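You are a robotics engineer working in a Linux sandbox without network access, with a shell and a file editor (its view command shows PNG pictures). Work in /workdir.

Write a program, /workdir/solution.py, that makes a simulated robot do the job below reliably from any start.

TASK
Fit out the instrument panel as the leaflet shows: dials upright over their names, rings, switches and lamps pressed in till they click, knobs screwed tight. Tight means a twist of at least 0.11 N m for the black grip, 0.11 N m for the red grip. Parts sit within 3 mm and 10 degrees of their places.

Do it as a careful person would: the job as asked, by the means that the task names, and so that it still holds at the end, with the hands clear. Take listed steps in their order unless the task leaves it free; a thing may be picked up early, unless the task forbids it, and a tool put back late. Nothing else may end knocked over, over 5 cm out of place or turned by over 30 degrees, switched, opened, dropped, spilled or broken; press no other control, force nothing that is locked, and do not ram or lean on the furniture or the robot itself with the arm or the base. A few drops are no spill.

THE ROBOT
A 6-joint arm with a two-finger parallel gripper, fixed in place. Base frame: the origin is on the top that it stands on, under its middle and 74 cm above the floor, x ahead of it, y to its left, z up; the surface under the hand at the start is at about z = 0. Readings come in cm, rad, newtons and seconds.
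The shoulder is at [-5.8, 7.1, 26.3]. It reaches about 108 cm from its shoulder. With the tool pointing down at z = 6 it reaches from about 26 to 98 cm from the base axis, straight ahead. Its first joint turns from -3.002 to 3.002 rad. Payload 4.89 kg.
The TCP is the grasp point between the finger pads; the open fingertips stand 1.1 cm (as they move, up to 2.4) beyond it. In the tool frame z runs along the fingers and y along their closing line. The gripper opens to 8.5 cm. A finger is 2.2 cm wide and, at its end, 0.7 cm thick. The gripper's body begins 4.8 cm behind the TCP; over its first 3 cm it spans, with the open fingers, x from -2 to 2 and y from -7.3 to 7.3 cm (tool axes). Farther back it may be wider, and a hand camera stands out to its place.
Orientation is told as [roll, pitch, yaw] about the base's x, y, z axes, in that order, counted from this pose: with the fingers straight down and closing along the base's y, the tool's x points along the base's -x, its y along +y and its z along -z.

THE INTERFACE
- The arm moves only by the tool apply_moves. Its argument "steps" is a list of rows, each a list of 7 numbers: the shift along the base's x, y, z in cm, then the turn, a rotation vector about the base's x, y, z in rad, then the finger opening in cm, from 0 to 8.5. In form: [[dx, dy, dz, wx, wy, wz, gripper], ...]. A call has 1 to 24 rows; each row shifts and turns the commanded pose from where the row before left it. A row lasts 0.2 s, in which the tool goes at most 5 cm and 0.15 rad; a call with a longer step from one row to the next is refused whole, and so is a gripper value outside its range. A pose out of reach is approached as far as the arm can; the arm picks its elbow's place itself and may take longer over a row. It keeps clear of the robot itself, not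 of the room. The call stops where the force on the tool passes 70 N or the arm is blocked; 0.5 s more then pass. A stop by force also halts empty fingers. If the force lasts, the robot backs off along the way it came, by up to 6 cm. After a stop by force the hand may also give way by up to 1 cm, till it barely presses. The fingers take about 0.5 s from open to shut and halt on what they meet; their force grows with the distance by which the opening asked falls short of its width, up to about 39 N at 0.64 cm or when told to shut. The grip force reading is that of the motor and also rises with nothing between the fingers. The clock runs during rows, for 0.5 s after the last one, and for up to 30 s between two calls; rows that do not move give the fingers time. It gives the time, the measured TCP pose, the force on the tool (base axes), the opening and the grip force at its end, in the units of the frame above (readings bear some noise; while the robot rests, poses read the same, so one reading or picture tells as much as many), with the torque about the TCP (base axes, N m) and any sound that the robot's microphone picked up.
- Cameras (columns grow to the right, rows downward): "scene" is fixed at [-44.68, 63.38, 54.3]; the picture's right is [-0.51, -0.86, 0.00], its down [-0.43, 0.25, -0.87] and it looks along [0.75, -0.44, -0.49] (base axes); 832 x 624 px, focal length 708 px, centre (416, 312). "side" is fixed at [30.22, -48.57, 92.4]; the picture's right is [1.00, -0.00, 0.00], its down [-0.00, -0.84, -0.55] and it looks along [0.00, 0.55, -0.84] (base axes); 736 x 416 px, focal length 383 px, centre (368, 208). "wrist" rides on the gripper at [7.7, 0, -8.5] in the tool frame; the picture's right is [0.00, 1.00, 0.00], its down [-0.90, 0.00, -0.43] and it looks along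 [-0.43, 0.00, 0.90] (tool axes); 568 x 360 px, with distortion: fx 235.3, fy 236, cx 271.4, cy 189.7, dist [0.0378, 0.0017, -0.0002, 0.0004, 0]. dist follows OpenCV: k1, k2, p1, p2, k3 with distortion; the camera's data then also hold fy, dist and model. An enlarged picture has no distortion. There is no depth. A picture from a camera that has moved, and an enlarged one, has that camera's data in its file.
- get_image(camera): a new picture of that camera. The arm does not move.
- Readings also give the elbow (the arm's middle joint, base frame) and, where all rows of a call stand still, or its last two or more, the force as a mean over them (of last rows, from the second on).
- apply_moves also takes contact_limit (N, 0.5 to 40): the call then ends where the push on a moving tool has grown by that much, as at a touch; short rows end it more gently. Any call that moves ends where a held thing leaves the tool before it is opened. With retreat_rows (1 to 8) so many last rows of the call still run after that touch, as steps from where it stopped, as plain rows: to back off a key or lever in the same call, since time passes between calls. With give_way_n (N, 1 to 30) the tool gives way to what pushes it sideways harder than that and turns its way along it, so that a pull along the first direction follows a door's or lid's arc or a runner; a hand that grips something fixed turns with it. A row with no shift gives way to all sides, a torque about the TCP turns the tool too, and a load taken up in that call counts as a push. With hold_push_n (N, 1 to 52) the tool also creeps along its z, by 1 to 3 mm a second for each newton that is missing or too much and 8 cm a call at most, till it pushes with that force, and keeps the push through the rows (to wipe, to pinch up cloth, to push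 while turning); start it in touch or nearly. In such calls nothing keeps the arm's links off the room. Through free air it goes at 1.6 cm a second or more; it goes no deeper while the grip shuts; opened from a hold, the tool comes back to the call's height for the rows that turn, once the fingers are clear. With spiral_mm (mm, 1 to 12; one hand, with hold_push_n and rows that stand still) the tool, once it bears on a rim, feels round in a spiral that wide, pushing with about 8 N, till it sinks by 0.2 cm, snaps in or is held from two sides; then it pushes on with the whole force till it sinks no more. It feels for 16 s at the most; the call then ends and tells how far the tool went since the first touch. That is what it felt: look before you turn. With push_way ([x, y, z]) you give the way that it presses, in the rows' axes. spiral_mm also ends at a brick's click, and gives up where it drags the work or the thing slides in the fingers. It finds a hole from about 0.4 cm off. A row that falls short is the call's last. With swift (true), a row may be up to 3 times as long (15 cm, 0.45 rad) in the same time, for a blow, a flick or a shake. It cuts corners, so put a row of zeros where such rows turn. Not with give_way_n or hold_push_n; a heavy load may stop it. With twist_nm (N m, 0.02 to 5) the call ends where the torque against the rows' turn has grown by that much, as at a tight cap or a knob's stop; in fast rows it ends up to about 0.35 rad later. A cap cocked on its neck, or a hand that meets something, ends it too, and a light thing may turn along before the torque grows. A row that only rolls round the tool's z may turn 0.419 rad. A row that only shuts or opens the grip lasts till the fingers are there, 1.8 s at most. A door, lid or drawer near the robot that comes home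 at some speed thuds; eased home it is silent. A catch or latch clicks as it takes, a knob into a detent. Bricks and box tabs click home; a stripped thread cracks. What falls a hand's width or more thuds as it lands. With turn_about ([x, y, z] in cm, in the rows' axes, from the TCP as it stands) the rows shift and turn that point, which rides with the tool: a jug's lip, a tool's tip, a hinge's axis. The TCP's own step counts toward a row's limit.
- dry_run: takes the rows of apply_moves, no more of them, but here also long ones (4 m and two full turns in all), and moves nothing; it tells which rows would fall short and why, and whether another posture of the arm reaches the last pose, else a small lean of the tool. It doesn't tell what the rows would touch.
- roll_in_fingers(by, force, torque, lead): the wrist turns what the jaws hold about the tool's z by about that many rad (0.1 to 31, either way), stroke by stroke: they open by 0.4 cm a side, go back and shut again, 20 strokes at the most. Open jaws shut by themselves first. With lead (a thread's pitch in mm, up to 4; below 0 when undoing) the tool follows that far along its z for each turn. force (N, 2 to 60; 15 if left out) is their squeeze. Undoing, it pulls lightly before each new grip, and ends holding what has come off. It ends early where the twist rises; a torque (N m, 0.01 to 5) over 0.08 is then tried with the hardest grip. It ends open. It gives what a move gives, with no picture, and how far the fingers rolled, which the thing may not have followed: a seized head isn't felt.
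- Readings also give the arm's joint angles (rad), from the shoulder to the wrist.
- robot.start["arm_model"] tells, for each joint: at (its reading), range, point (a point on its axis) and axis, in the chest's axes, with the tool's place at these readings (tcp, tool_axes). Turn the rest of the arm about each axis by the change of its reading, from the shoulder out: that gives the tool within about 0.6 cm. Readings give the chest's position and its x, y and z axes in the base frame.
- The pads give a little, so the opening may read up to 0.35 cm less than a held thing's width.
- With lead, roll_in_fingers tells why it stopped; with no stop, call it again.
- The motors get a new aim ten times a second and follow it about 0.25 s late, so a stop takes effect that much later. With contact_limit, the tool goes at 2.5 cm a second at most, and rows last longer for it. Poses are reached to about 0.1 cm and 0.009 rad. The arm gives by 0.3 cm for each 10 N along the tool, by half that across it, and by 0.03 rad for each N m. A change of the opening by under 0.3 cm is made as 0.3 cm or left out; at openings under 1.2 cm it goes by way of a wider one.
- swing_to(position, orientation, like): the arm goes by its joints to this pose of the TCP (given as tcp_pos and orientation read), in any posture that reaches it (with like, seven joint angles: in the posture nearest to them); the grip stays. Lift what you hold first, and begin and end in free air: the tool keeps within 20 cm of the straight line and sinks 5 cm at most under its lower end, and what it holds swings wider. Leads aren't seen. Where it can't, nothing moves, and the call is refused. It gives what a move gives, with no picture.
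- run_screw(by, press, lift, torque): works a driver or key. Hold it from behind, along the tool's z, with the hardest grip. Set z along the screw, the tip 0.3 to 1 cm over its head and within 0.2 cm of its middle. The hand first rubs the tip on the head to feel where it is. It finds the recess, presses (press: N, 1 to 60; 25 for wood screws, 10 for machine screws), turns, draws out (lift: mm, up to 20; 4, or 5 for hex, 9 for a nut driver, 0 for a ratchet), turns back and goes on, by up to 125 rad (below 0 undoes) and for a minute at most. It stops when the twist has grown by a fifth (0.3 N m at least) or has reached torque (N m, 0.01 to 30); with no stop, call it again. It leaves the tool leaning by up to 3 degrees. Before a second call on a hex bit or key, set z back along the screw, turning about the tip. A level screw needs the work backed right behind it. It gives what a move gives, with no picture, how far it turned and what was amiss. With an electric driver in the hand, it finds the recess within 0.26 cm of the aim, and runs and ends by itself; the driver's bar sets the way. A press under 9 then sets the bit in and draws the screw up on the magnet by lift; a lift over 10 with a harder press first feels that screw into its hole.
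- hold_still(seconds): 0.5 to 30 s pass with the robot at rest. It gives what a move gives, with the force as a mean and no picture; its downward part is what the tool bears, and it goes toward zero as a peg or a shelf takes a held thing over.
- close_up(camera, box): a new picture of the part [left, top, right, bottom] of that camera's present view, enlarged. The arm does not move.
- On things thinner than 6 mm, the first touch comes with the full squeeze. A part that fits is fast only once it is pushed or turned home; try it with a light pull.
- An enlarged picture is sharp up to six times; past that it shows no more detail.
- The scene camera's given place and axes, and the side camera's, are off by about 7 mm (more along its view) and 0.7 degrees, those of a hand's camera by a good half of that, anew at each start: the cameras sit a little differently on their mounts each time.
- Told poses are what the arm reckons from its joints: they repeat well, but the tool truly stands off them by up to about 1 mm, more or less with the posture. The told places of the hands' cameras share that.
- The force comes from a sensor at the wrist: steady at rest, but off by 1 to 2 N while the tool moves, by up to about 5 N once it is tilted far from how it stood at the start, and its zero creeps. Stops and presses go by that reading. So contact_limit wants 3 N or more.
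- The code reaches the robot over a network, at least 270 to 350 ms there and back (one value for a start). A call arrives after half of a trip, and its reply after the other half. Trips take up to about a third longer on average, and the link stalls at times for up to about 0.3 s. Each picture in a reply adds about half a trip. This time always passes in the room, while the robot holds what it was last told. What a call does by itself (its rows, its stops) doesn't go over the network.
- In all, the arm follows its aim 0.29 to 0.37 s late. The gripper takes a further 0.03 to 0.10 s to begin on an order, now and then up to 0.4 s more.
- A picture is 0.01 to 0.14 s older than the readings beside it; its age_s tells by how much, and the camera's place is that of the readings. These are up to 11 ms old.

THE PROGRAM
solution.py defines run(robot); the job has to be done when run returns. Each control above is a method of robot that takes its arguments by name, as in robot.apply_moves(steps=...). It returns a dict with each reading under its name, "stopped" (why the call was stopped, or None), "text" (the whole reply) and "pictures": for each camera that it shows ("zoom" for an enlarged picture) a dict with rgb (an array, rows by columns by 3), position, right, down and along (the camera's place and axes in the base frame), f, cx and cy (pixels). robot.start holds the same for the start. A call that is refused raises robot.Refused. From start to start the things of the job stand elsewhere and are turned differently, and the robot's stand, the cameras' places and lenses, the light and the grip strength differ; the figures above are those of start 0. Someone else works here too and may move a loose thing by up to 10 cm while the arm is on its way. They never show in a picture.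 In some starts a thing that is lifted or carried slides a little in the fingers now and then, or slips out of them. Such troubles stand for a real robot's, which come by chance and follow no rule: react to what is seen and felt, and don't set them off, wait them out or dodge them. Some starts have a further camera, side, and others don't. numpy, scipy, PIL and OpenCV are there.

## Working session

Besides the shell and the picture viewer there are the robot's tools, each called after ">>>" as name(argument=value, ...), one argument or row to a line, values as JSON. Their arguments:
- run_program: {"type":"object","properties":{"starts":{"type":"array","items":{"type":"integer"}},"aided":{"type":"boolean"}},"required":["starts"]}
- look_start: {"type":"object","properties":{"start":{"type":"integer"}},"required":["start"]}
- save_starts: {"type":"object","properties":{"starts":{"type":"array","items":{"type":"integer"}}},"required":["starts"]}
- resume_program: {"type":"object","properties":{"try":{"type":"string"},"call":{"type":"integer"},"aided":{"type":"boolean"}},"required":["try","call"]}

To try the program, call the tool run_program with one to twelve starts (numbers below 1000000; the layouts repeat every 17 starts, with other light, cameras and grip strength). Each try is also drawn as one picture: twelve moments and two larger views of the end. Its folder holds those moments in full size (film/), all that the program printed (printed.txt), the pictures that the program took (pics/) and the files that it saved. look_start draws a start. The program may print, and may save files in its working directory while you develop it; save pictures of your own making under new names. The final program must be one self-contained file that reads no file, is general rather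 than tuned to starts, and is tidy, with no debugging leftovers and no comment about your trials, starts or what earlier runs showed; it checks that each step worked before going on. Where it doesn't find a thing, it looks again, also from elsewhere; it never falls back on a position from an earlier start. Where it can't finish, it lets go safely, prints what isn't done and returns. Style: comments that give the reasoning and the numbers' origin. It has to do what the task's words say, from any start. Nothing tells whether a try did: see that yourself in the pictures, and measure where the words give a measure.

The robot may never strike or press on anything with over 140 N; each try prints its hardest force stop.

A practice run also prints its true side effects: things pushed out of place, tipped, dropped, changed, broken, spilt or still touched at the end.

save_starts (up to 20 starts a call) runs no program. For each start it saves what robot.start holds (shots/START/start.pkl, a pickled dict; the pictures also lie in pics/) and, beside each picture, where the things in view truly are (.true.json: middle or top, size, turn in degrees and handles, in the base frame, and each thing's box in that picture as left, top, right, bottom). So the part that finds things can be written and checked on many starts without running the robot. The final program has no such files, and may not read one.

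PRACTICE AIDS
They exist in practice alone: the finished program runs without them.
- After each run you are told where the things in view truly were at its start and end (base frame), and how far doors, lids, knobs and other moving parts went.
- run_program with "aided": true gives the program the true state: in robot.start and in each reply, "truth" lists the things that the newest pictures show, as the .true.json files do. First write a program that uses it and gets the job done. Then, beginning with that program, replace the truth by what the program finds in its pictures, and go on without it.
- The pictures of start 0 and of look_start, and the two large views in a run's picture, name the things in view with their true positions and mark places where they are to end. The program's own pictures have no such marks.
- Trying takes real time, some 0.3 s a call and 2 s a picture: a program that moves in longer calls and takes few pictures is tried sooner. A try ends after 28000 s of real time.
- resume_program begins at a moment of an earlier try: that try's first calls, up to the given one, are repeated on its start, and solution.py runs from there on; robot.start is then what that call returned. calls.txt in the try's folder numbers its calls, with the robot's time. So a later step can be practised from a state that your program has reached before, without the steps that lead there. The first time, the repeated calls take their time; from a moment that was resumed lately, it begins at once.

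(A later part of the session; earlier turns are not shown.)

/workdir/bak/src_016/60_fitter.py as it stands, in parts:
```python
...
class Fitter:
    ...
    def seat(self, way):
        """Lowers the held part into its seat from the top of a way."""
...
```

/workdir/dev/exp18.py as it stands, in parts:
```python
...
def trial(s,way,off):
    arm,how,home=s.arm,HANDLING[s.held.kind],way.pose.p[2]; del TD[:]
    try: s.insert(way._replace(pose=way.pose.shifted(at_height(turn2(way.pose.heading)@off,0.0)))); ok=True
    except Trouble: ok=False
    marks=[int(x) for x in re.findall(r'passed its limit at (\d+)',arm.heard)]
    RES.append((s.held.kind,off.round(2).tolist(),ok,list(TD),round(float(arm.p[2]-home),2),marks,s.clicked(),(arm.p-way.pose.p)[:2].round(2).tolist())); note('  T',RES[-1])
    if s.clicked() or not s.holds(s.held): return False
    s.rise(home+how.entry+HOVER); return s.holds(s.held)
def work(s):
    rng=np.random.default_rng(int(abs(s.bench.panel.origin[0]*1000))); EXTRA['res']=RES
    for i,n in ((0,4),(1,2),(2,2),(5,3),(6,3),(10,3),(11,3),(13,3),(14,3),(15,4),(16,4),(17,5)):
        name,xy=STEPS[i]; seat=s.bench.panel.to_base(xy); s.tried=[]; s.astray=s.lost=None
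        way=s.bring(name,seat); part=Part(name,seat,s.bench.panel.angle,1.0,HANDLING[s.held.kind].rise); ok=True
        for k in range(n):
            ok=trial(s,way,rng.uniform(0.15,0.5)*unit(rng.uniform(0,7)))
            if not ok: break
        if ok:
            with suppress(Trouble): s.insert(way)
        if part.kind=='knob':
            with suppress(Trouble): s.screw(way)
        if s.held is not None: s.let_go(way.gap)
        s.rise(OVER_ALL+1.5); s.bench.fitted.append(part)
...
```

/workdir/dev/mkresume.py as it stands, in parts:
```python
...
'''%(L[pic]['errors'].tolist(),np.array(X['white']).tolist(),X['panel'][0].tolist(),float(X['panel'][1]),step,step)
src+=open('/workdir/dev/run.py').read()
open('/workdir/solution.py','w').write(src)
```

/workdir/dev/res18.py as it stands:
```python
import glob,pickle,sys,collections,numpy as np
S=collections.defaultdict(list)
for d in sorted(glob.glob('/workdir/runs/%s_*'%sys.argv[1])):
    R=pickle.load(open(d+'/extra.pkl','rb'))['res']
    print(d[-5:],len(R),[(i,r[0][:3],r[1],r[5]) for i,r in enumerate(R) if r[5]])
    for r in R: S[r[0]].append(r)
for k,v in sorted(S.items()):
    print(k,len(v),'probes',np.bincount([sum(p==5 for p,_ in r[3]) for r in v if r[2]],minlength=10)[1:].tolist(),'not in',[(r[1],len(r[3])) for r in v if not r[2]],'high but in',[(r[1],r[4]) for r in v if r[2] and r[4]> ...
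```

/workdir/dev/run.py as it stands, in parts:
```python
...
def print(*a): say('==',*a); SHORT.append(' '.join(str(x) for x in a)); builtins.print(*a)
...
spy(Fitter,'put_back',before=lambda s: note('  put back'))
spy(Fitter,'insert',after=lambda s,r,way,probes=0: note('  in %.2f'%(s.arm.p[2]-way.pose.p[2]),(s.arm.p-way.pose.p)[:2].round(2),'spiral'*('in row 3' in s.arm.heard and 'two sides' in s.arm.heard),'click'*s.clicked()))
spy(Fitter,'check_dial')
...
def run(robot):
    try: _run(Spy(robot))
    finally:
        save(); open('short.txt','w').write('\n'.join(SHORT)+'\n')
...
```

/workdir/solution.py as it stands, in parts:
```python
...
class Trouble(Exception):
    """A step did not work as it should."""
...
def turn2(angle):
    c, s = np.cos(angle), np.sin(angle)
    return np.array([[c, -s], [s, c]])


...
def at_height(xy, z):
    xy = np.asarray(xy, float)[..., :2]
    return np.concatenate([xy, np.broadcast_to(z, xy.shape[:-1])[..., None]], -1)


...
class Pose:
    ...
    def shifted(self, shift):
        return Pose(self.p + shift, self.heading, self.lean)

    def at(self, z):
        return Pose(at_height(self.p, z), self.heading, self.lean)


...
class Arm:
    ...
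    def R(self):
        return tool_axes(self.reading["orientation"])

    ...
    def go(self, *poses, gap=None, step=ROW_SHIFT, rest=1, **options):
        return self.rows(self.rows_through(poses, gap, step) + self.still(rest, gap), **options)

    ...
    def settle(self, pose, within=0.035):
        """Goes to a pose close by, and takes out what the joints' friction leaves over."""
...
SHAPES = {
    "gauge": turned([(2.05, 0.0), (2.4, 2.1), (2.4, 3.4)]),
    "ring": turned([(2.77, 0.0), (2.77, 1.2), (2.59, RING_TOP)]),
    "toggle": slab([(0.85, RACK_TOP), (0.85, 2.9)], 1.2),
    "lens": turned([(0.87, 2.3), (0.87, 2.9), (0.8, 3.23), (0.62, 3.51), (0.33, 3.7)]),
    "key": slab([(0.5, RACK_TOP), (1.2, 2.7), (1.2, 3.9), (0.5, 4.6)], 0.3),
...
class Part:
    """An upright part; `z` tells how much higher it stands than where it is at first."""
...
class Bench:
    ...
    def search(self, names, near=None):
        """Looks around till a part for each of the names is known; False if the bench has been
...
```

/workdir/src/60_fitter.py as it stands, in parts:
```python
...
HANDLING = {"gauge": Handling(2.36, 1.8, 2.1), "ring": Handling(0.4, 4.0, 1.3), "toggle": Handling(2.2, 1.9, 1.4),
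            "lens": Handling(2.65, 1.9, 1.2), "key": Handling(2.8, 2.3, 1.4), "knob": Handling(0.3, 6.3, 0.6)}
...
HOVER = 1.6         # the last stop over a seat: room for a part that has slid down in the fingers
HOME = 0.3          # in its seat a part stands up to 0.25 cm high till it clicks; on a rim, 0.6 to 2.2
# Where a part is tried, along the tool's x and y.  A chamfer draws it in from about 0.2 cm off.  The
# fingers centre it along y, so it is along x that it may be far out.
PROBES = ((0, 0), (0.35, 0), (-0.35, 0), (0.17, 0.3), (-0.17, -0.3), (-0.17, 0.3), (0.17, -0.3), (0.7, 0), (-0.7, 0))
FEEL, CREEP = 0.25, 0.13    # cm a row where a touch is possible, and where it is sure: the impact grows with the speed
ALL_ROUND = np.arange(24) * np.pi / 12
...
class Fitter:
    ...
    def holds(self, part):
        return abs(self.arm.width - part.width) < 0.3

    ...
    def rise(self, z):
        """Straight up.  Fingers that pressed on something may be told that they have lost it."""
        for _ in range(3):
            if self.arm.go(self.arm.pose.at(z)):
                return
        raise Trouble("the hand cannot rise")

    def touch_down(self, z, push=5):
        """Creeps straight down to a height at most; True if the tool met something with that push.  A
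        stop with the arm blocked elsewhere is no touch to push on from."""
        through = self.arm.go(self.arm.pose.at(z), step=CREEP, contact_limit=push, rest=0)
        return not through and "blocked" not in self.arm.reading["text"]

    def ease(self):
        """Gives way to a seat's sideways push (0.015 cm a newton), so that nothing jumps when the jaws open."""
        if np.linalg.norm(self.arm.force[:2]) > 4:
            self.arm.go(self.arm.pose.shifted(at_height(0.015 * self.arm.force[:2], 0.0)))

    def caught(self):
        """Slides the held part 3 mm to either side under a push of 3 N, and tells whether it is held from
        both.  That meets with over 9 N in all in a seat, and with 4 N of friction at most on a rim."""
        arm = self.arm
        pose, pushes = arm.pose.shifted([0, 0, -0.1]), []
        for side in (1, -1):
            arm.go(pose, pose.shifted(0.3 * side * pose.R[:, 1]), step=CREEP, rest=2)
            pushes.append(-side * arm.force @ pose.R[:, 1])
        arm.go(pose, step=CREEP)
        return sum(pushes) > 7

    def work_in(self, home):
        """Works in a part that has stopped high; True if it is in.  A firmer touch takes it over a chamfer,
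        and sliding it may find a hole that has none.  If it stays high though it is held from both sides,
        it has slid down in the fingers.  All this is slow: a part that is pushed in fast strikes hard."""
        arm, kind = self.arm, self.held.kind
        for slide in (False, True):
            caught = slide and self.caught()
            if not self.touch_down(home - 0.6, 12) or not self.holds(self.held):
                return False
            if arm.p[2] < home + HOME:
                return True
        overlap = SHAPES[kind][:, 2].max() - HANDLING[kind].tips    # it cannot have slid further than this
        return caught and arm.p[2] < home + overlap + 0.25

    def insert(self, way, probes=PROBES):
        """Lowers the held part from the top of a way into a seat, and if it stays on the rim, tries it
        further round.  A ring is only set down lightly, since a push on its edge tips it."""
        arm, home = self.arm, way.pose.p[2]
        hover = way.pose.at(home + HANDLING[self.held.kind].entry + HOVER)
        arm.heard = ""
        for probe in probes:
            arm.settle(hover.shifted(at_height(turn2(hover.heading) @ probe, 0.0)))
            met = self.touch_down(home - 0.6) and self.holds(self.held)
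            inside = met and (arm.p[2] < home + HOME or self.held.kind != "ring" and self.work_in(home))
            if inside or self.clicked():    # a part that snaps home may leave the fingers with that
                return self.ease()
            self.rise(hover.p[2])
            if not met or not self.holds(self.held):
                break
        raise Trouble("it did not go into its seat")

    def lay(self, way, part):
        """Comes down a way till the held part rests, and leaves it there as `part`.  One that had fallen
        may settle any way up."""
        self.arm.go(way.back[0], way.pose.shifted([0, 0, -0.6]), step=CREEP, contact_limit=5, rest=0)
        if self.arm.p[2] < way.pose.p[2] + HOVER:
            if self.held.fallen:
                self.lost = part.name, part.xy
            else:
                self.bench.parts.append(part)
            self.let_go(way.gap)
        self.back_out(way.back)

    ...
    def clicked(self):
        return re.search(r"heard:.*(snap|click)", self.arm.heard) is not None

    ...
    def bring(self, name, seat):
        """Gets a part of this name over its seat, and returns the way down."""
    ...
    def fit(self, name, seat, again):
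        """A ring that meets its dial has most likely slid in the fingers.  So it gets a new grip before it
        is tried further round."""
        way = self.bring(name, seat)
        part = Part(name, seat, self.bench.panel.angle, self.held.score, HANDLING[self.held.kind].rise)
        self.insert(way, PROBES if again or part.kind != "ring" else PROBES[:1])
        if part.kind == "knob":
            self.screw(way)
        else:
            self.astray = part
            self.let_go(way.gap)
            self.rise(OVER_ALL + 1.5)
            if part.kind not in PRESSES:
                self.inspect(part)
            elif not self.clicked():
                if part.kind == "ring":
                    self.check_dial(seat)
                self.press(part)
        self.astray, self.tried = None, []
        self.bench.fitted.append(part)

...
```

```bash
cd /workdir && cat src/*.py > solution.py && python3 dev/res18.py 055 | cut -c1-600; python3 - <<'E'
import glob,re
for f in sorted(glob.glob('/workdir/runs/055_*/trace.txt')):
    L=open(f).read().split('\n')
    out=[]
    for i,l in enumerate(L):
        m=re.search(r'passed its limit at (\d+)',l)
        if m:
            j=i
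            while not L[j].startswith('#'): j-=1
            out.append((L[j].split()[0],L[j].split()[2],m.group(1)))
    print(f.split('/')[-2],out)
E
```

```text
12019 31 [(19, 'tog', [-0.44, 0.0], [85]), (22, 'len', [0.15, -0.46], [103, 72, 73, 71, 77, 70, 70, 70, 70, 74, 108, 70, 70])]
12020 33 [(21, 'len', [0.24, -0.24], [70, 70, 70, 70, 70])]
12025 34 []
12027 34 [(14, 'tog', [0.17, -0.01], [117]), (20, 'len', [-0.45, 0.03], [70])]
12030 35 []
12034 34 [(15, 'tog', [-0.16, 0.38], [90]), (18, 'len', [0.39, 0.22], [70, 77, 106, 70]), (19, 'len', [0.04, 0.38], [110, 78, 78, 70, 83, 70]), (20, 'len', [0.14, -0.19], [70, 70]), (21, 'len', [0.38, 0.03], [70])]
gauge 48 probes [31, 3, 6, 1, 2, 0, 0, 3, 0] not in [([-0.25, -0.43], 36), ([-0.35, -0.27], 36)] high but in [([-0.33, 0.37], 0.85), ([-0.29, -0.17], 0.49), ([-0.24, 0.17], 0.48), ([-0.42, -0.02], 0.52)] spikes []
key 30 probes [14, 3, 7, 3, 2, 0, 1, 0, 0] not in [] high but in [([-0.33, -0.23], 1.47)] spikes []
knob 27 probes [5, 5, 1, 1, 3, 2, 3, 0, 1] not in [([-0.11, -0.17], 16), ([0.18, 0.16], 36), ([0.33, 0.12], 36), ([0.33, 0.23], 36), ([-0.49, -0.07], 36), ([-0.05, 0.18], 1)] high but in [([-0.11, 0.15], 0.76), ([0.21, -0.08], 0.7), ([0.17, 0.27], 0.56), ([-0.31, 0.05], 0.49), ([-0.31, -0.17], 0.42)] spikes []
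lens 30 probes [10, 6, 5, 0, 3, 3, 1, 1, 0] not in [([0.03, -0.5], 36)] high but in [([-0.26, -0.19], 1.18), ([0.3, 0.25], 0.82)] spikes [70, 70, 70, 70, 70, 70, 70, 70, 70, 70, 70, 70, 70, 70, 70, 70, 70, 70, 70, 71, 72, 73, 74, 77, 77, 78, 78, 83, 103, 106, 108, 110]
ring 36 probes [3, 3, 1, 7, 2, 6, 0, 1, 0] not in [([0.37, 0.26], 9), ([-0.14, 0.26], 9), ([0.26, 0.33], 9), ([-0.43, 0.05], 9), ([0.43, -0.24], 9), ([0.11, 0.2], 9), ([-0.2, -0.15], 9), ([-0.43, 0.25], 9), ([0.19, -0.05], 9), ([-0.2, 0.37], 9), ([0.36, 0.04], 9), ([-0.28, -0.16], 9), ([0.06, -0.27], 9)] high but in [] spikes []
toggle 30 probes [15, 4, 7, 0, 2, 0, 2, 0, 0] not in [] high but in [([0.26, -0.35], 0.61)] spikes [85, 90, 117]
055_start12019 [('#728', 'g/touch_down', '85'), ('#777', 'g/touch_down', '103'), ('#779', 'g/caught', '72'), ('#789', 'g/caught', '73'), ('#796', 'g/touch_down', '71'), ('#797', 'g/touch_down', '77'), ('#798', 'g/caught', '70'), ('#799', 'g/caught', '70'), ('#807', 'g/touch_down', '70'), ('#808', 'g/caught', '70'), ('#809', 'g/caught', '74'), ('#810', 'g/caught', '108'), ('#816', 'g/caught', '70'), ('#817', 'g/caught', '70'), ('#924', 'g/rise', '70')]
055_start12020 [('#679', 'g/caught', '70'), ('#691', 'g/caught', '70'), ('#701', 'g/caught', '70'), ('#708', 'g/touch_down', '70'), ('#711', 'g/caught', '70')]
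055_start12025 []
055_start12027 [('#447', 'g/touch_down', '583'), ('#572', 'g/touch_down', '117'), ('#698', 'g/touch_down', '70')]
055_start12030 [('#1109', 'g/rise', '70')]
055_start12034 [('#564', 'g/touch_down', '90'), ('#631', 'g/caught', '70'), ('#638', 'g/touch_down', '77'), ('#642', 'g/touch_down', '106'), ('#649', 'g/caught', '70'), ('#662', 'g/touch_down', '110'), ('#663', 'g/caught', '78'), ('#669', 'g/touch_down', '78'), ('#671', 'g/caught', '70'), ('#683', 'g/caught', '83'), ('#691', 'g/caught', '70'), ('#752', 'g/touch_down', '70'), ('#763', 'g/caught', '70'), ('#786', 'g/caught', '70')]
```

```bash
cd /workdir && cp bak/solution_052clean.py solution.py && grep -n "^#447 " -B42 -A8 runs/055_start12027/trace.txt | cut -c1-190; sed -n 1,40p runs/055_start12027/short.txt | cut -c1-260 | grep -v "firm\|caught"
```

```text
543-#415 apply g/settle t 813.0 p [21.46, 26.13, 9.22] o [0.0, -0.004, 1.047] F [-1.6, -0.5, -1.2] T [0.04, -0.22, -0.01] gap 5.39 36.7 
544-#416 apply g/settle t 814.3 p [21.57, 26.15, 9.23] o [0.0, -0.002, 1.047] F [-1.5, -0.7, -1.2] T [0.06, -0.2, 0.0] gap 5.39 36.3 
545-#417 apply g/touch_down t 817.6 p [21.55, 26.16, 7.89] o [0.0, -0.002, 1.047] F [-1.0, -0.4, -0.5] T [0.03, -0.15, 0.0] gap 5.39 36.6 {'contact_limit': 5}
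546-    >> stopped in row 12: the force on the tool changed by as much as was asked
547-#418 apply g/rise t 819.0 p [21.55, 26.14, 9.21] o [0.0, -0.002, 1.047] F [-1.8, -0.5, -1.3] T [0.04, -0.25, -0.02] gap 5.39 36.5 
548-#419 apply g/settle t 820.3 p [21.58, 26.66, 9.2] o [0.0, -0.002, 1.047] F [-1.6, -0.9, -1.2] T [0.1, -0.22, 0.01] gap 5.39 36.4 
549-#420 apply g/settle t 821.6 p [21.55, 26.76, 9.22] o [0.0, -0.002, 1.047] F [-1.8, -1.0, -1.1] T [0.11, -0.25, 0.02] gap 5.39 36.5 
550-#421 apply g/touch_down t 824.8 p [21.5, 26.77, 7.96] o [0.0, -0.002, 1.047] F [-1.4, -0.8, -0.5] T [0.08, -0.18, 0.0] gap 5.39 36.5 {'contact_limit': 5}
551-    >> stopped in row 12: the force on the tool changed by as much as was asked
552-#422 apply g/rise t 826.2 p [21.51, 26.77, 9.25] o [0.0, -0.002, 1.047] F [-1.4, -0.6, -1.5] T [0.05, -0.18, -0.02] gap 5.39 35.9 
553-#423 apply g/settle t 827.5 p [20.85, 25.54, 9.21] o [0.002, 0.005, 1.047] F [-1.4, -0.2, -1.2] T [-0.01, -0.17, 0.01] gap 5.39 36.5 
554-#424 apply g/touch_down t 832.3 p [20.9, 25.6, 7.0] o [0.002, 0.005, 1.047] F [-1.5, -0.5, 0.2] T [0.05, -0.19, 0.01] gap 5.39 36.1 {'contact_limit': 5}
555-    >> stopped in row 20: the force on the tool changed by as much as was asked
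556-#425 apply g/rise t 833.7 p [20.86, 25.56, 9.19] o [0.002, 0.005, 1.047] F [-1.1, -0.7, -1.2] T [0.08, -0.15, -0.02] gap 5.39 36.7 
557-==   !! insert it did not go into its seat
558-==   T ('ring', [-0.28, -0.16], False, [(5, 0.5), (5, 1.63), (5, 0.47), (5, 1.58), (5, 0.9), (5, 0.44), (5, 1.57), (5, 1.64), (5, 0.68)], 2.87, [], False, [-0.34, -0.9])
559-#426 apply g/rise t 835.0 p [20.86, 25.56, 9.18] o [0.002, 0.005, 1.047] F [-1.22, -0.64, -1.17] T [0.06, -0.16, -0.01] gap 5.39 36.2 
560-#427 apply g/settle t 836.3 p [21.19, 26.42, 9.17] o [0.0, -0.007, 1.047] F [-1.3, -0.5, -1.2] T [0.05, -0.19, 0.0] gap 5.39 36.6 
561-#428 apply g/settle t 837.7 p [21.19, 26.41, 9.18] o [0.0, -0.007, 1.047] F [-1.4, -0.7, -1.4] T [0.07, -0.2, -0.02] gap 5.39 36.0 
562-#429 apply g/settle t 839.0 p [21.18, 26.49, 9.2] o [0.0, -0.007, 1.047] F [-1.1, -0.6, -1.2] T [0.06, -0.15, 0.0] gap 5.39 36.5 
563-#430 apply g/touch_down t 842.4 p [21.15, 26.49, 7.94] o [0.0, -0.007, 1.047] F [-1.2, -0.7, -0.1] T [0.07, -0.17, 0.01] gap 5.39 37.1 {'contact_limit': 5}
564-    >> stopped in row 13: the force on the tool changed by as much as was asked
565-#431 apply g/rise t 843.7 p [21.18, 26.49, 9.21] o [0.0, -0.007, 1.047] F [-1.4, -0.5, -1.6] T [0.04, -0.2, -0.01] gap 5.39 36.2 
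566-#432 apply g/settle t 845.1 p [21.35, 26.77, 9.18] o [0.002, 0.005, 1.047] F [-1.6, -0.5, -1.1] T [0.04, -0.22, 0.0] gap 5.39 36.0 
567-#433 apply g/touch_down t 848.4 p [21.42, 26.78, 7.95] o [0.002, 0.005, 1.047] F [-1.2, -0.3, -0.6] T [0.02, -0.18, 0.01] gap 5.39 36.0 {'contact_limit': 5}
568-    >> stopped in row 12: the force on the tool changed by as much as was asked
569-#434 apply g/rise t 849.7 p [21.42, 26.78, 9.2] o [0.002, 0.005, 1.047] F [-0.9, -0.4, -1.4] T [0.01, -0.11, -0.01] gap 5.39 36.2 
570-#435 apply g/settle t 851.1 p [21.04, 26.17, 9.17] o [-0.005, 0.0, 1.047] F [-1.4, -0.1, -1.0] T [-0.01, -0.16, 0.0] gap 5.39 36.0 
571-#436 apply g/touch_down t 856.2 p [21.05, 26.18, 6.76] o [-0.005, 0.002, 1.047] F [-1.3, 0.0, -0.4] T [-0.04, -0.18, 0.0] gap 5.39 37.0 {'contact_limit': 5}
572-    >> stopped in row 22: the force on the tool changed by as much as was asked
573-#437 apply g/rise t 857.6 p [21.03, 26.13, 9.2] o [0.007, 0.0, 1.047] F [-1.5, -0.2, -1.5] T [0.01, -0.2, -0.01] gap 5.39 36.0 
574-#438 apply g/settle t 858.9 p [20.98, 26.74, 9.18] o [0.007, 0.0, 1.047] F [-0.8, -0.8, -1.3] T [0.08, -0.1, -0.01] gap 5.39 36.3 
575-#439 apply g/settle t 860.2 p [21.06, 26.76, 9.18] o [0.007, 0.0, 1.047] F [-1.3, -0.8, -1.3] T [0.08, -0.17, 0.0] gap 5.39 35.8 
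576-#440 apply g/touch_down t 863.6 p [21.05, 26.78, 7.95] o [0.007, 0.0, 1.047] F [-0.9, -0.5, -0.5] T [0.05, -0.12, 0.01] gap 5.39 36.9 {'contact_limit': 5}
577-    >> stopped in row 13: the force on the tool changed by as much as was asked
578-#441 apply g/rise t 865.0 p [21.05, 26.8, 9.2] o [0.0, -0.005, 1.047] F [-1.4, -0.3, -1.4] T [0.0, -0.18, -0.02] gap 5.39 36.9 
579-#442 apply g/settle t 866.3 p [21.37, 26.17, 9.16] o [-0.005, 0.0, 1.045] F [-1.7, -0.4, -1.5] T [0.03, -0.23, -0.01] gap 5.39 36.2 
580-#443 apply g/touch_down t 870.2 p [21.28, 26.13, 7.55] o [-0.003, 0.0, 1.045] F [-1.9, -0.3, -1.2] T [-0.03, -0.16, 0.01] gap 5.39 36.6 {'contact_limit': 5}
581-    >> stopped in row 15: the force on the tool changed by as much as was asked
582-#444 apply g/rise t 871.5 p [21.37, 26.15, 9.23] o [-0.003, 0.0, 1.045] F [-0.9, 0.0, -1.3] T [-0.02, -0.11, -0.02] gap 5.39 36.6 
583-#445 apply g/settle t 872.9 p [20.98, 26.5, 9.22] o [0.0, -0.007, 1.047] F [-1.4, -0.6, -1.2] T [0.07, -0.19, 0.0] gap 5.39 36.4 
584-#446 apply g/settle t 874.2 p [20.86, 26.48, 9.22] o [0.0, -0.007, 1.047] F [-1.3, -0.6, -1.1] T [0.05, -0.18, 0.0] gap 5.39 36.3 
585:#447 apply g/touch_down t 876.3 p [21.6, 25.92, 9.46] o [-0.031, 0.013, 1.046] F [-1.6, -0.3, -0.9] T [-0.01, -0.21, 0.0] gap 4.15 3.3 {'contact_limit': 5}
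586-    >> stopped in row 7: the force on the tool passed its limit at 583 N (the readings are from after the stop); the commanded pose is now the measured one
587-#448 apply g/rise t 877.7 p [21.6, 26.0, 9.26] o [-0.007, 0.01, 1.046] F [-1.5, -0.1, -1.2] T [-0.01, -0.2, 0.0] gap 4.53 0.1 
588-==   !! insert it did not go into its seat
589-#449 apply g/jaws t 879.4 p [21.6, 26.0, 9.26] o [-0.007, 0.009, 1.046] F [-1.34, -0.16, -0.99] T [0.02, -0.2, 0.0] gap 6.51 0.0 
590-#450 apply g/rise t 880.7 p [21.57, 25.99, 10.5] o [-0.007, 0.009, 1.046] F [-1.1, -0.7, -1.3] T [0.07, -0.14, -0.01] gap 6.51 0.1 
591-#453 apply g/follow t 885.5 p [49.6, 6.47, 11.59] o [-0.004, 0.0, 0.264] F [-1.4, -0.2, -1.4] T [0.0, -0.19, 0.0] gap 8.53 0.0 
592-   [pic 23 look]
593-   [pic 24 close_look]
  swing True 
panel [30.75 16.63] 315.04 [-0.57  0.17  0.11] [ -0.3   0.1 -13.1  -2.1   1.2   0.1  -0.1]
  swing True 
  search 18 True 18
  seen fuel gauge [0. 0.] 0.2 0.96
  in 0.02 [ 0.4  -0.06]  
  T ('gauge', [-0.31, -0.32], True, [(5, 2.18), (12, 2.19), ('c', 0), (12, 2.12), (5, 1.98), (12, -0.01)], 0.02, [], False, [-0.04, -0.06])
  in 0.01 [-0.26  0.03]  
  T ('gauge', [0.26, 0.22], True, [(5, 1.86), (12, 0.01)], 0.01, [], False, [0.08, -0.01])
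  in 0.52 [ 0.38 -0.54]  
  T ('gauge', [-0.42, -0.02], True, [(5, 2.08), (12, 2.05), ('c', 0), (12, 2.02), (5, 1.9), (12, 1.84), ('c', 1), (12, 1.77), (5, 2.13), (12, 2.09), ('c', 0), (12, 1.92), (5, 1.89), (12, 1.89), ('c', 0), (12, 1.75), (5, 1.93), (12, 1.93), ('c', 0), (12, 1.94),
```

>>> run_program(
  starts=[12001],
)

```text
start 12001: the program ran to its end; ended at 1264 s after 570 calls; force stops 0; side effects: none; picture: runs/056_start12001/film.png
truly, at the start (base frame, cm): fuel gauge middle [18.7, 33.8, 1.7], turned -28.0 degrees; speed gauge middle [4.7, 17.3, 1.7], turned -77.0 degrees; horizon gauge middle [7.5, 30.1, 1.7], turned -49.0 degrees; altitude gauge middle [-9.9, 32.6, 1.7], turned -3.0 degrees; engine gauge middle [5.2, 41.8, 1.7], turned -85.0 degrees; starter key middle [60.5, 1.1, 2.6], turned -45.0 degrees; bezel ring middle [32.6, -10.2, 0.8], turned -67.0 degrees; bezel ring middle [43.3, -5.9, 0.8], turned -44.0 degrees; bezel ring middle [49.3, -17.6, 0.8], turned -63.0 degrees; bezel ring middle [51.1, 7.2, 0.8], turned -83.0 degrees; bezel ring middle [57.5, -5.1, 0.8], turned -49.0 degrees; toggle middle [12.0, 49.5, 2.6], turned -45.0 degrees; toggle middle [15.2, 46.3, 2.6], turned -45.0 degrees; toggle middle [18.4, 43.1, 2.6], turned -45.0 degrees; red lens middle [63.6, -2.1, 2.4], turned -45.0 degrees; green lens middle [57.3, 4.2, 2.4], turned -45.0 degrees
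truly, at the end (base frame, cm): fuel gauge middle [21.2, 26.5, 3.5], turned -44.0 degrees; speed gauge middle [29.5, 26.4, 3.5], turned -45.0 degrees; horizon gauge middle [35.8, 21.7, 3.5], turned -45.0 degrees; altitude gauge middle [40.5, 15.3, 3.5], turned -45.0 degrees; engine gauge middle [40.6, 7.1, 3.5], turned -45.0 degrees; starter key middle [30.7, 16.6, 4.9], turned -45.0 degrees; bezel ring middle [40.6, 7.1, 4.8], turned -22.0 degrees; bezel ring middle [21.2, 26.4, 4.8], turned 31.0 degrees; bezel ring middle [40.5, 15.3, 4.8], turned 12.0 degrees; bezel ring middle [29.5, 26.4, 4.8], turned -68.0 degrees; bezel ring middle [35.9, 21.7, 4.8], turned -4.0 degrees; toggle middle [24.0, 16.3, 4.5], turned -45.0 degrees; toggle middle [30.4, 9.9, 4.5], turned -45.0 degrees; toggle middle [27.2, 13.1, 4.5], turned -45.0 degrees; red lens middle [27.6, 19.8, 4.3], turned 0.0 degrees; green lens middle [33.9, 13.4, 4.3], turned -45.0 degrees
The panel is fitted out.
```

```bash
cd /workdir && python3 - <<'E'
p='src/60_fitter.py'
s=open(p).read()
a=s.index('    def caught(self):'); b=s.index('    def lay(self, way, part):')
new='''    def caught(self):
        """Whether the held part is held from both sides.  Lifted just clear of a rim, it meets nothing in a
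        move of 3 mm to either side; in a seat it meets with over 9 N in all."""
        arm = self.arm
        pose, pushes = arm.pose, []
        lifted = pose.shifted([0, 0, 0.15])
        for side in (1, -1):
            arm.go(lifted, lifted.shifted(0.3 * side * pose.R[:, 1]), step=CREEP, rest=2)
            pushes.append(-side * arm.force @ pose.R[:, 1])
        arm.go(lifted, pose, step=CREEP)
        return sum(pushes) > 7

    def work_in(self, home):
        """Takes a part that has stopped high over its seat's chamfer, with a firmer touch; True if it is
        in.  One that stays high though it is held from both sides has slid down in the fingers."""
        kind = self.held.kind
        overlap = SHAPES[kind][:, 2].max() - HANDLING[kind].tips    # it cannot have slid further than this
        if not self.touch_down(home - 0.6, 12) or not self.holds(self.held):
            return False
        high = self.arm.p[2] - home
        return high < HOME or (high < overlap + 0.25 and self.caught())

    def insert(self, way, tries=len(PROBES)):
        """Lowers the held part from the top of a way into a seat.  If it stays on the rim, it is lifted and
        tried further round: dragged there under load, it could catch with a hard jolt.  With a single try
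        it has to go right in."""
        arm, home = self.arm, way.pose.p[2]
        hover = way.pose.at(home + HANDLING[self.held.kind].entry + HOVER)
        arm.heard = ""
        for probe in PROBES[:tries]:
            arm.settle(hover.shifted(at_height(turn2(hover.heading) @ probe, 0.0)))
            met = self.touch_down(home - 0.6) and self.holds(self.held)
            inside = met and (arm.p[2] < home + HOME or (tries > 1 and self.work_in(home)))
            if inside or self.clicked():    # a part that snaps home may leave the fingers with that
                return self.ease()
            self.rise(hover.p[2])
            if not met or not self.holds(self.held):
                break
        raise Trouble("it did not go into its seat")

'''
s=s[:a]+new+s[b:]
a=s.index('# Where a part is tried'); b=s.index('FEEL, CREEP =')
s=s[:a]+'''# Where a part is tried, along the tool's x and y: the nearest points of a honeycomb.  A knob finds its stud
# from 0.14 cm off, other parts their seats from a little further.  The fingers centre a part along y, so
# it is along x that it may be far out.
PROBES = sorted(((0.22 * (i + j / 2), 0.19 * j) for i in range(-4, 5) for j in range(-2, 3)),
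                key=lambda probe: np.hypot(probe[0], 1.3 * probe[1]))[:25]
'''+s[b:]
a=s.index('        """A ring that meets its dial'); b=s.index('        if part.kind == "knob":\n            self.screw')
s=s[:a]+'''        """A ring that meets its dial has most likely slid in the fingers, and each push on its edge tips it
        further.  So it gets a new grip first, and is then tried only at the six places next to its seat."""
        way = self.bring(name, seat)
        part = Part(name, seat, self.bench.panel.angle, self.held.score, HANDLING[self.held.kind].rise)
        self.insert(way, len(PROBES) if part.kind != "ring" else 7 if again else 1)
'''+s[b:]
open(p,'w').write(s)
r=open('dev/run.py').read()
r=r.replace("lambda s,r,way,probes=0:","lambda s,r,way,tries=0:")
open('dev/run.py','w').write(r)
e=open('dev/exp18.py').read()
e=e.replace("@off,0.0)))); ok=True","@off,0.0))),7 if s.held.kind=='ring' else 25); ok=True")
e=e.replace("rng.uniform(0.15,0.5)","rng.uniform(0.15,0.3 if part.kind=='ring' else 0.5)")
e=e.replace("((0,4),(1,2),(2,2),(5,3),(6,3),(10,3),(11,3),(13,3),(14,3),(15,4),(16,4),(17,5))","((0,2),(1,2),(2,2),(5,1),(6,1),(7,1),(10,3),(11,3),(13,3),(14,3),(15,3),(16,3),(17,4))")
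open('dev/exp18.py','w').write(e)
E
python3 - <<'E'
import numpy as np
P=sorted(((0.22 * (i + j / 2), 0.19 * j) for i in range(-4, 5) for j in range(-2, 3)),key=lambda probe: np.hypot(probe[0], 1.3 * probe[1]))[:27]
print(np.round(P,2).tolist())
E
cat src/*.py dev/devlog.py dev/run.py dev/exp18.py > solution.py; python3 -m py_compile solution.py
```

```text
[[0.0, 0.0], [-0.22, 0.0], [0.22, 0.0], [-0.11, 0.19], [-0.11, -0.19], [0.11, 0.19], [0.11, -0.19], [-0.33, 0.19], [-0.33, -0.19], [0.33, 0.19], [0.33, -0.19], [-0.44, 0.0], [0.44, 0.0], [0.0, 0.38], [0.0, -0.38], [-0.22, 0.38], [-0.22, -0.38], [0.22, 0.38], [0.22, -0.38], [-0.55, 0.19], [-0.55, -0.19], [0.55, 0.19], [0.55, -0.19], [-0.66, 0.0], [0.66, 0.0], [-0.44, 0.38], [-0.44, -0.38]]
```

>>> run_program(
  starts=[12044,12051,12036,12037,12035],
)

```text
start 12044: the program ran to its end; ended at 4737 s after 2339 calls; force stops 2, the hardest at 70 N; side effects: none; picture: runs/057_start12044/film.png
truly, at the start (base frame, cm): fuel gauge middle [14.4, 34.5, 1.7], turned 2.0 degrees; speed gauge middle [4.2, 18.8, 1.7], turned -105.0 degrees; horizon gauge middle [9.0, 26.5, 1.7], turned -36.0 degrees; altitude gauge middle [-12.1, 33.2, 1.7], turned 26.0 degrees; engine gauge middle [1.3, 35.0, 1.7], turned -65.0 degrees; starter key middle [60.5, 1.0, 2.6], turned -45.0 degrees; bezel ring middle [40.2, -8.5, 0.8], turned -65.0 degrees; bezel ring middle [45.8, -15.7, 0.8], turned -10.0 degrees; bezel ring middle [55.6, -22.1, 0.8], turned -64.0 degrees; bezel ring middle [49.6, 6.5, 0.8], turned -62.0 degrees; bezel ring middle [54.6, -10.1, 0.8], turned -41.0 degrees; toggle middle [12.0, 49.5, 2.6], turned -45.0 degrees; toggle middle [15.2, 46.3, 2.6], turned -45.0 degrees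; toggle middle [18.4, 43.1, 2.6], turned -45.0 degrees; red lens middle [63.6, -2.1, 2.4], turned -45.0 degrees; green lens middle [57.3, 4.2, 2.4], turned -45.0 degrees
truly, at the end (base frame, cm): fuel gauge middle [21.2, 26.4, 3.5], turned -44.0 degrees; speed gauge middle [29.5, 26.4, 3.5], turned -45.0 degrees; horizon gauge middle [35.8, 21.8, 3.5], turned -21.0 degrees; altitude gauge middle [-12.1, 33.2, 1.7], turned 26.0 degrees; engine gauge middle [1.3, 35.0, 1.7], turned -65.0 degrees; starter key middle [30.8, 16.7, 4.9], turned -44.0 degrees; bezel ring middle [40.2, -8.5, 0.8], turned -65.0 degrees; bezel ring middle [45.8, -15.7, 0.8], turned -10.0 degrees; bezel ring middle [21.2, 26.4, 4.9], turned 56.0 degrees; bezel ring middle [29.5, 26.4, 4.9], turned -2.0 degrees; bezel ring middle [35.8, 21.7, 4.9], turned -24.0 degrees; toggle middle [12.0, 49.5, 2.6], turned -45.0 degrees; toggle middle [27.2, 13.1, 4.5], turned -45.0 degrees; toggle middle [24.0, 16.3, 4.5], turned -45.0 degrees; red lens middle [27.4, 19.8, 4.8], turned -77.0 degrees; green lens middle [33.8, 13.5, 4.8], turned -77.0 degrees
Not fitted: fuel gauge, speed gauge, horizon gauge, altitude gauge, engine gauge, bezel ring, bezel ring, bezel ring, bezel ring, bezel ring, toggle, toggle, toggle, red lens, green lens, black knob, red knob, starter key.

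start 12051: the program ran to its end; ended at 4343 s after 1946 calls; force stops 2, the hardest at 70 N; side effects: none; picture: runs/057_start12051/film.png
truly, at the start (base frame, cm): fuel gauge middle [23.7, 36.5, 1.7], turned -29.0 degrees; speed gauge middle [0.2, 20.2, 1.7], turned -108.0 degrees; horizon gauge middle [11.7, 33.3, 1.7], turned -13.0 degrees; altitude gauge middle [-6.1, 27.7, 1.7], turned -2.0 degrees; engine gauge middle [-0.2, 38.7, 1.7], turned -35.0 degrees; starter key middle [60.5, 1.0, 2.6], turned -45.0 degrees; bezel ring middle [33.8, -12.9, 0.8], turned -50.0 degrees; bezel ring middle [45.3, -16.1, 0.8], turned -53.0 degrees; bezel ring middle [56.3, -18.1, 0.8], turned -64.0 degrees; bezel ring middle [47.6, -1.1, 0.8], turned -52.0 degrees; bezel ring middle [53.6, -8.5, 0.8], turned -37.0 degrees; toggle middle [12.0, 49.5, 2.6], turned -45.0 degrees; toggle middle [15.2, 46.3, 2.6], turned -45.0 degrees; toggle middle [18.4, 43.1, 2.6], turned -45.0 degrees; red lens middle [63.6, -2.1, 2.4], turned -45.0 degrees; green lens middle [57.3, 4.2, 2.4], turned -45.0 degrees
truly, at the end (base frame, cm): fuel gauge middle [16.1, 14.5, 2.3], turned 179.0 degrees; speed gauge middle [29.4, 26.3, 3.5], turned -45.0 degrees; horizon gauge middle [35.9, 21.7, 3.5], turned -39.0 degrees; altitude gauge middle [-6.1, 27.7, 1.7], turned -2.0 degrees; engine gauge middle [-0.2, 38.7, 1.7], turned -35.0 degrees; starter key middle [30.8, 16.6, 4.9], turned -45.0 degrees; bezel ring middle [33.8, -12.9, 0.8], turned -50.0 degrees; bezel ring middle [45.3, -16.1, 0.8], turned -53.0 degrees; bezel ring middle [35.9, 21.7, 4.9], turned -3.0 degrees; bezel ring middle [12.9, 30.3, 0.8], turned 66.0 degrees; bezel ring middle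 [29.5, 26.3, 4.9], turned 62.0 degrees; toggle middle [12.0, 49.5, 2.6], turned -45.0 degrees; toggle middle [27.2, 13.1, 4.5], turned -45.0 degrees; toggle middle [24.0, 16.3, 4.5], turned -45.0 degrees; red lens middle [27.6, 19.7, 4.8], turned -38.0 degrees; green lens middle [34.0, 13.5, 4.4], turned -62.0 degrees
Not fitted: fuel gauge, speed gauge, horizon gauge, altitude gauge, engine gauge, bezel ring, bezel ring, bezel ring, bezel ring, bezel ring, toggle, toggle, toggle, red lens, green lens, black knob, red knob, starter key.

start 12036: the program ran to its end; ended at 4052 s after 1885 calls; force stops 2, the hardest at 70 N; side effects: none; picture: runs/057_start12036/film.png
truly, at the start (base frame, cm): fuel gauge middle [17.8, 33.2, 1.7], turned -15.0 degrees; speed gauge middle [6.8, 28.2, 1.7], turned -63.0 degrees; horizon gauge middle [7.6, 44.9, 1.7], turned -54.0 degrees; altitude gauge middle [-6.5, 31.5, 1.7], turned 14.0 degrees; engine gauge middle [0.2, 38.3, 1.7], turned -49.0 degrees; starter key middle [60.5, 1.0, 2.6], turned -45.0 degrees; bezel ring middle [29.4, -10.7, 0.8], turned -30.0 degrees; bezel ring middle [46.8, -11.3, 0.8], turned -19.0 degrees; bezel ring middle [52.5, -21.3, 0.8], turned -76.0 degrees; bezel ring middle [47.0, 1.6, 0.8], turned -44.0 degrees; bezel ring middle [54.9, -5.8, 0.8], turned -30.0 degrees; toggle middle [12.0, 49.5, 2.6], turned -45.0 degrees; toggle middle [15.2, 46.3, 2.6], turned -45.0 degrees; toggle middle [18.4, 43.1, 2.6], turned -45.0 degrees; red lens middle [63.6, -2.1, 2.4], turned -45.0 degrees; green lens middle [57.3, 4.2, 2.4], turned -45.0 degrees
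truly, at the end (base frame, cm): fuel gauge middle [21.3, 26.4, 3.5], turned -44.0 degrees; speed gauge middle [29.3, 26.2, 4.9], turned 134.0 degrees; horizon gauge middle [35.9, 21.7, 3.5], turned -45.0 degrees; altitude gauge middle [-6.5, 31.5, 1.7], turned 14.0 degrees; engine gauge middle [0.2, 38.3, 1.7], turned -49.0 degrees; starter key middle [30.8, 16.6, 4.9], turned -45.0 degrees; bezel ring middle [29.4, -10.7, 0.8], turned -30.0 degrees; bezel ring middle [35.9, 21.7, 4.9], turned -6.0 degrees; bezel ring middle [52.5, -21.3, 0.8], turned -76.0 degrees; bezel ring middle [21.3, 26.5, 4.9], turned -30.0 degrees; bezel ring middle [29.1, 26.4, 6.7], turned 93.0 degrees; toggle middle [12.0, 49.5, 2.6], turned -45.0 degrees; toggle middle [27.2, 13.1, 4.5], turned -45.0 degrees; toggle middle [24.0, 16.3, 4.5], turned -45.0 degrees; red lens middle [27.6, 19.8, 4.3], turned 0.0 degrees; green lens middle [33.5, 13.2, 4.9], turned -82.0 degrees
Not fitted: fuel gauge, speed gauge, horizon gauge, altitude gauge, engine gauge, bezel ring, bezel ring, bezel ring, bezel ring, bezel ring, toggle, toggle, toggle, red lens, green lens, black knob, red knob, starter key.

start 12037: the program ran to its end; ended at 3358 s after 1690 calls; force stops 0; side effects: none; picture: runs/057_start12037/film.png
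truly, at the start (base frame, cm): fuel gauge middle [39.7, 31.5, 1.7], turned -77.0 degrees; speed gauge middle [18.2, 21.8, 1.7], turned -89.0 degrees; horizon gauge middle [34.3, 42.6, 1.7], turned -80.0 degrees; altitude gauge middle [16.7, 51.8, 1.7], turned -14.0 degrees; engine gauge middle [12.7, 38.9, 1.7], turned -82.0 degrees; starter key middle [43.5, -22.0, 2.6], turned -90.0 degrees; bezel ring middle [19.2, -3.7, 0.8], turned -75.0 degrees; bezel ring middle [22.0, -18.1, 0.8], turned -111.0 degrees; bezel ring middle [13.8, -28.8, 0.8], turned -97.0 degrees; bezel ring middle [35.2, -14.0, 0.8], turned -81.0 degrees; bezel ring middle [26.8, -27.9, 0.8], turned -81.0 degrees; toggle middle [43.5, 46.5, 2.6], turned -90.0 degrees; toggle middle [43.5, 42.0, 2.6], turned -90.0 degrees; toggle middle [43.5, 37.5, 2.6], turned -90.0 degrees; red lens middle [43.5, -26.5, 2.4], turned -90.0 degrees; green lens middle [43.5, -17.5, 2.4], turned -90.0 degrees
truly, at the end (base frame, cm): fuel gauge middle [33.7, 23.7, 3.5], turned -89.0 degrees; speed gauge middle [39.5, 17.8, 3.5], turned -41.0 degrees; horizon gauge middle [40.7, 9.9, 3.5], turned -90.0 degrees; altitude gauge middle [16.7, 51.8, 1.7], turned -14.0 degrees; engine gauge middle [12.7, 38.9, 1.7], turned -82.0 degrees; starter key middle [33.5, 10.1, 4.9], turned -90.0 degrees; bezel ring middle [19.2, -3.7, 0.8], turned -75.0 degrees; bezel ring middle [40.7, 10.0, 4.9], turned 39.0 degrees; bezel ring middle [13.8, -28.8, 0.8], turned -97.0 degrees; bezel ring middle [33.7, 23.7, 4.9], turned 26.0 degrees; bezel ring middle [39.5, 17.8, 4.9], turned 7.0 degrees; toggle middle [28.5, 14.5, 4.6], turned -90.0 degrees; toggle middle [43.5, 42.0, 2.6], turned -90.0 degrees; toggle middle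 [28.5, 10.0, 4.5], turned -90.0 degrees; red lens middle [33.5, 14.5, 4.4], turned 14.0 degrees; green lens middle [33.5, 5.5, 4.4], turned -60.0 degrees
Not fitted: fuel gauge, speed gauge, horizon gauge, altitude gauge, engine gauge, bezel ring, bezel ring, bezel ring, bezel ring, bezel ring, toggle, toggle, toggle, red lens, green lens, black knob, red knob, starter key.

start 12035: the program ran to its end; ended at 4290 s after 2014 calls; force stops 3, the hardest at 85 N; side effects: none; picture: runs/057_start12035/film.png
truly, at the start (base frame, cm): fuel gauge middle [18.7, 33.8, 1.7], turned -28.0 degrees; speed gauge middle [4.7, 17.3, 1.7], turned -77.0 degrees; horizon gauge middle [7.5, 30.1, 1.7], turned -49.0 degrees; altitude gauge middle [-9.9, 32.6, 1.7], turned -3.0 degrees; engine gauge middle [5.2, 41.8, 1.7], turned -85.0 degrees; starter key middle [60.5, 1.0, 2.6], turned -45.0 degrees; bezel ring middle [32.6, -10.2, 0.8], turned -67.0 degrees; bezel ring middle [43.3, -5.9, 0.8], turned -44.0 degrees; bezel ring middle [49.2, -17.6, 0.8], turned -63.0 degrees; bezel ring middle [51.1, 7.2, 0.8], turned -83.0 degrees; bezel ring middle [57.5, -5.1, 0.8], turned -49.0 degrees; toggle middle [12.0, 49.5, 2.6], turned -45.0 degrees; toggle middle [15.2, 46.3, 2.6], turned -45.0 degrees; toggle middle [18.4, 43.1, 2.6], turned -45.0 degrees; red lens middle [63.6, -2.1, 2.4], turned -45.0 degrees; green lens middle [57.3, 4.2, 2.4], turned -45.0 degrees
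truly, at the end (base frame, cm): fuel gauge middle [21.3, 26.5, 3.5], turned -50.0 degrees; speed gauge middle [29.5, 26.4, 3.5], turned -32.0 degrees; horizon gauge middle [35.8, 21.7, 3.5], turned -45.0 degrees; altitude gauge middle [-9.9, 32.6, 1.7], turned -3.0 degrees; engine gauge middle [5.2, 41.8, 1.7], turned -85.0 degrees; starter key middle [30.8, 16.6, 4.9], turned -45.0 degrees; bezel ring middle [32.6, -10.2, 0.8], turned -67.0 degrees; bezel ring middle [35.8, 21.7, 4.9], turned -48.0 degrees; bezel ring middle [49.2, -17.6, 0.8], turned -63.0 degrees; bezel ring middle [21.3, 26.4, 4.9], turned -9.0 degrees; bezel ring middle [26.8, 19.8, 4.8], turned 150.0 degrees; toggle middle [24.0, 16.3, 4.5], turned -45.0 degrees; toggle middle [15.2, 46.3, 2.6], turned -45.0 degrees; toggle middle [27.2, 13.1, 4.5], turned -45.0 degrees; red lens middle [27.3, 19.8, 4.9], turned 106.0 degrees; green lens middle [33.9, 13.4, 4.3], turned -60.0 degrees
Not fitted: fuel gauge, speed gauge, horizon gauge, altitude gauge, engine gauge, bezel ring, bezel ring, bezel ring, bezel ring, bezel ring, toggle, toggle, toggle, red lens, green lens, black knob, red knob, starter key.
```

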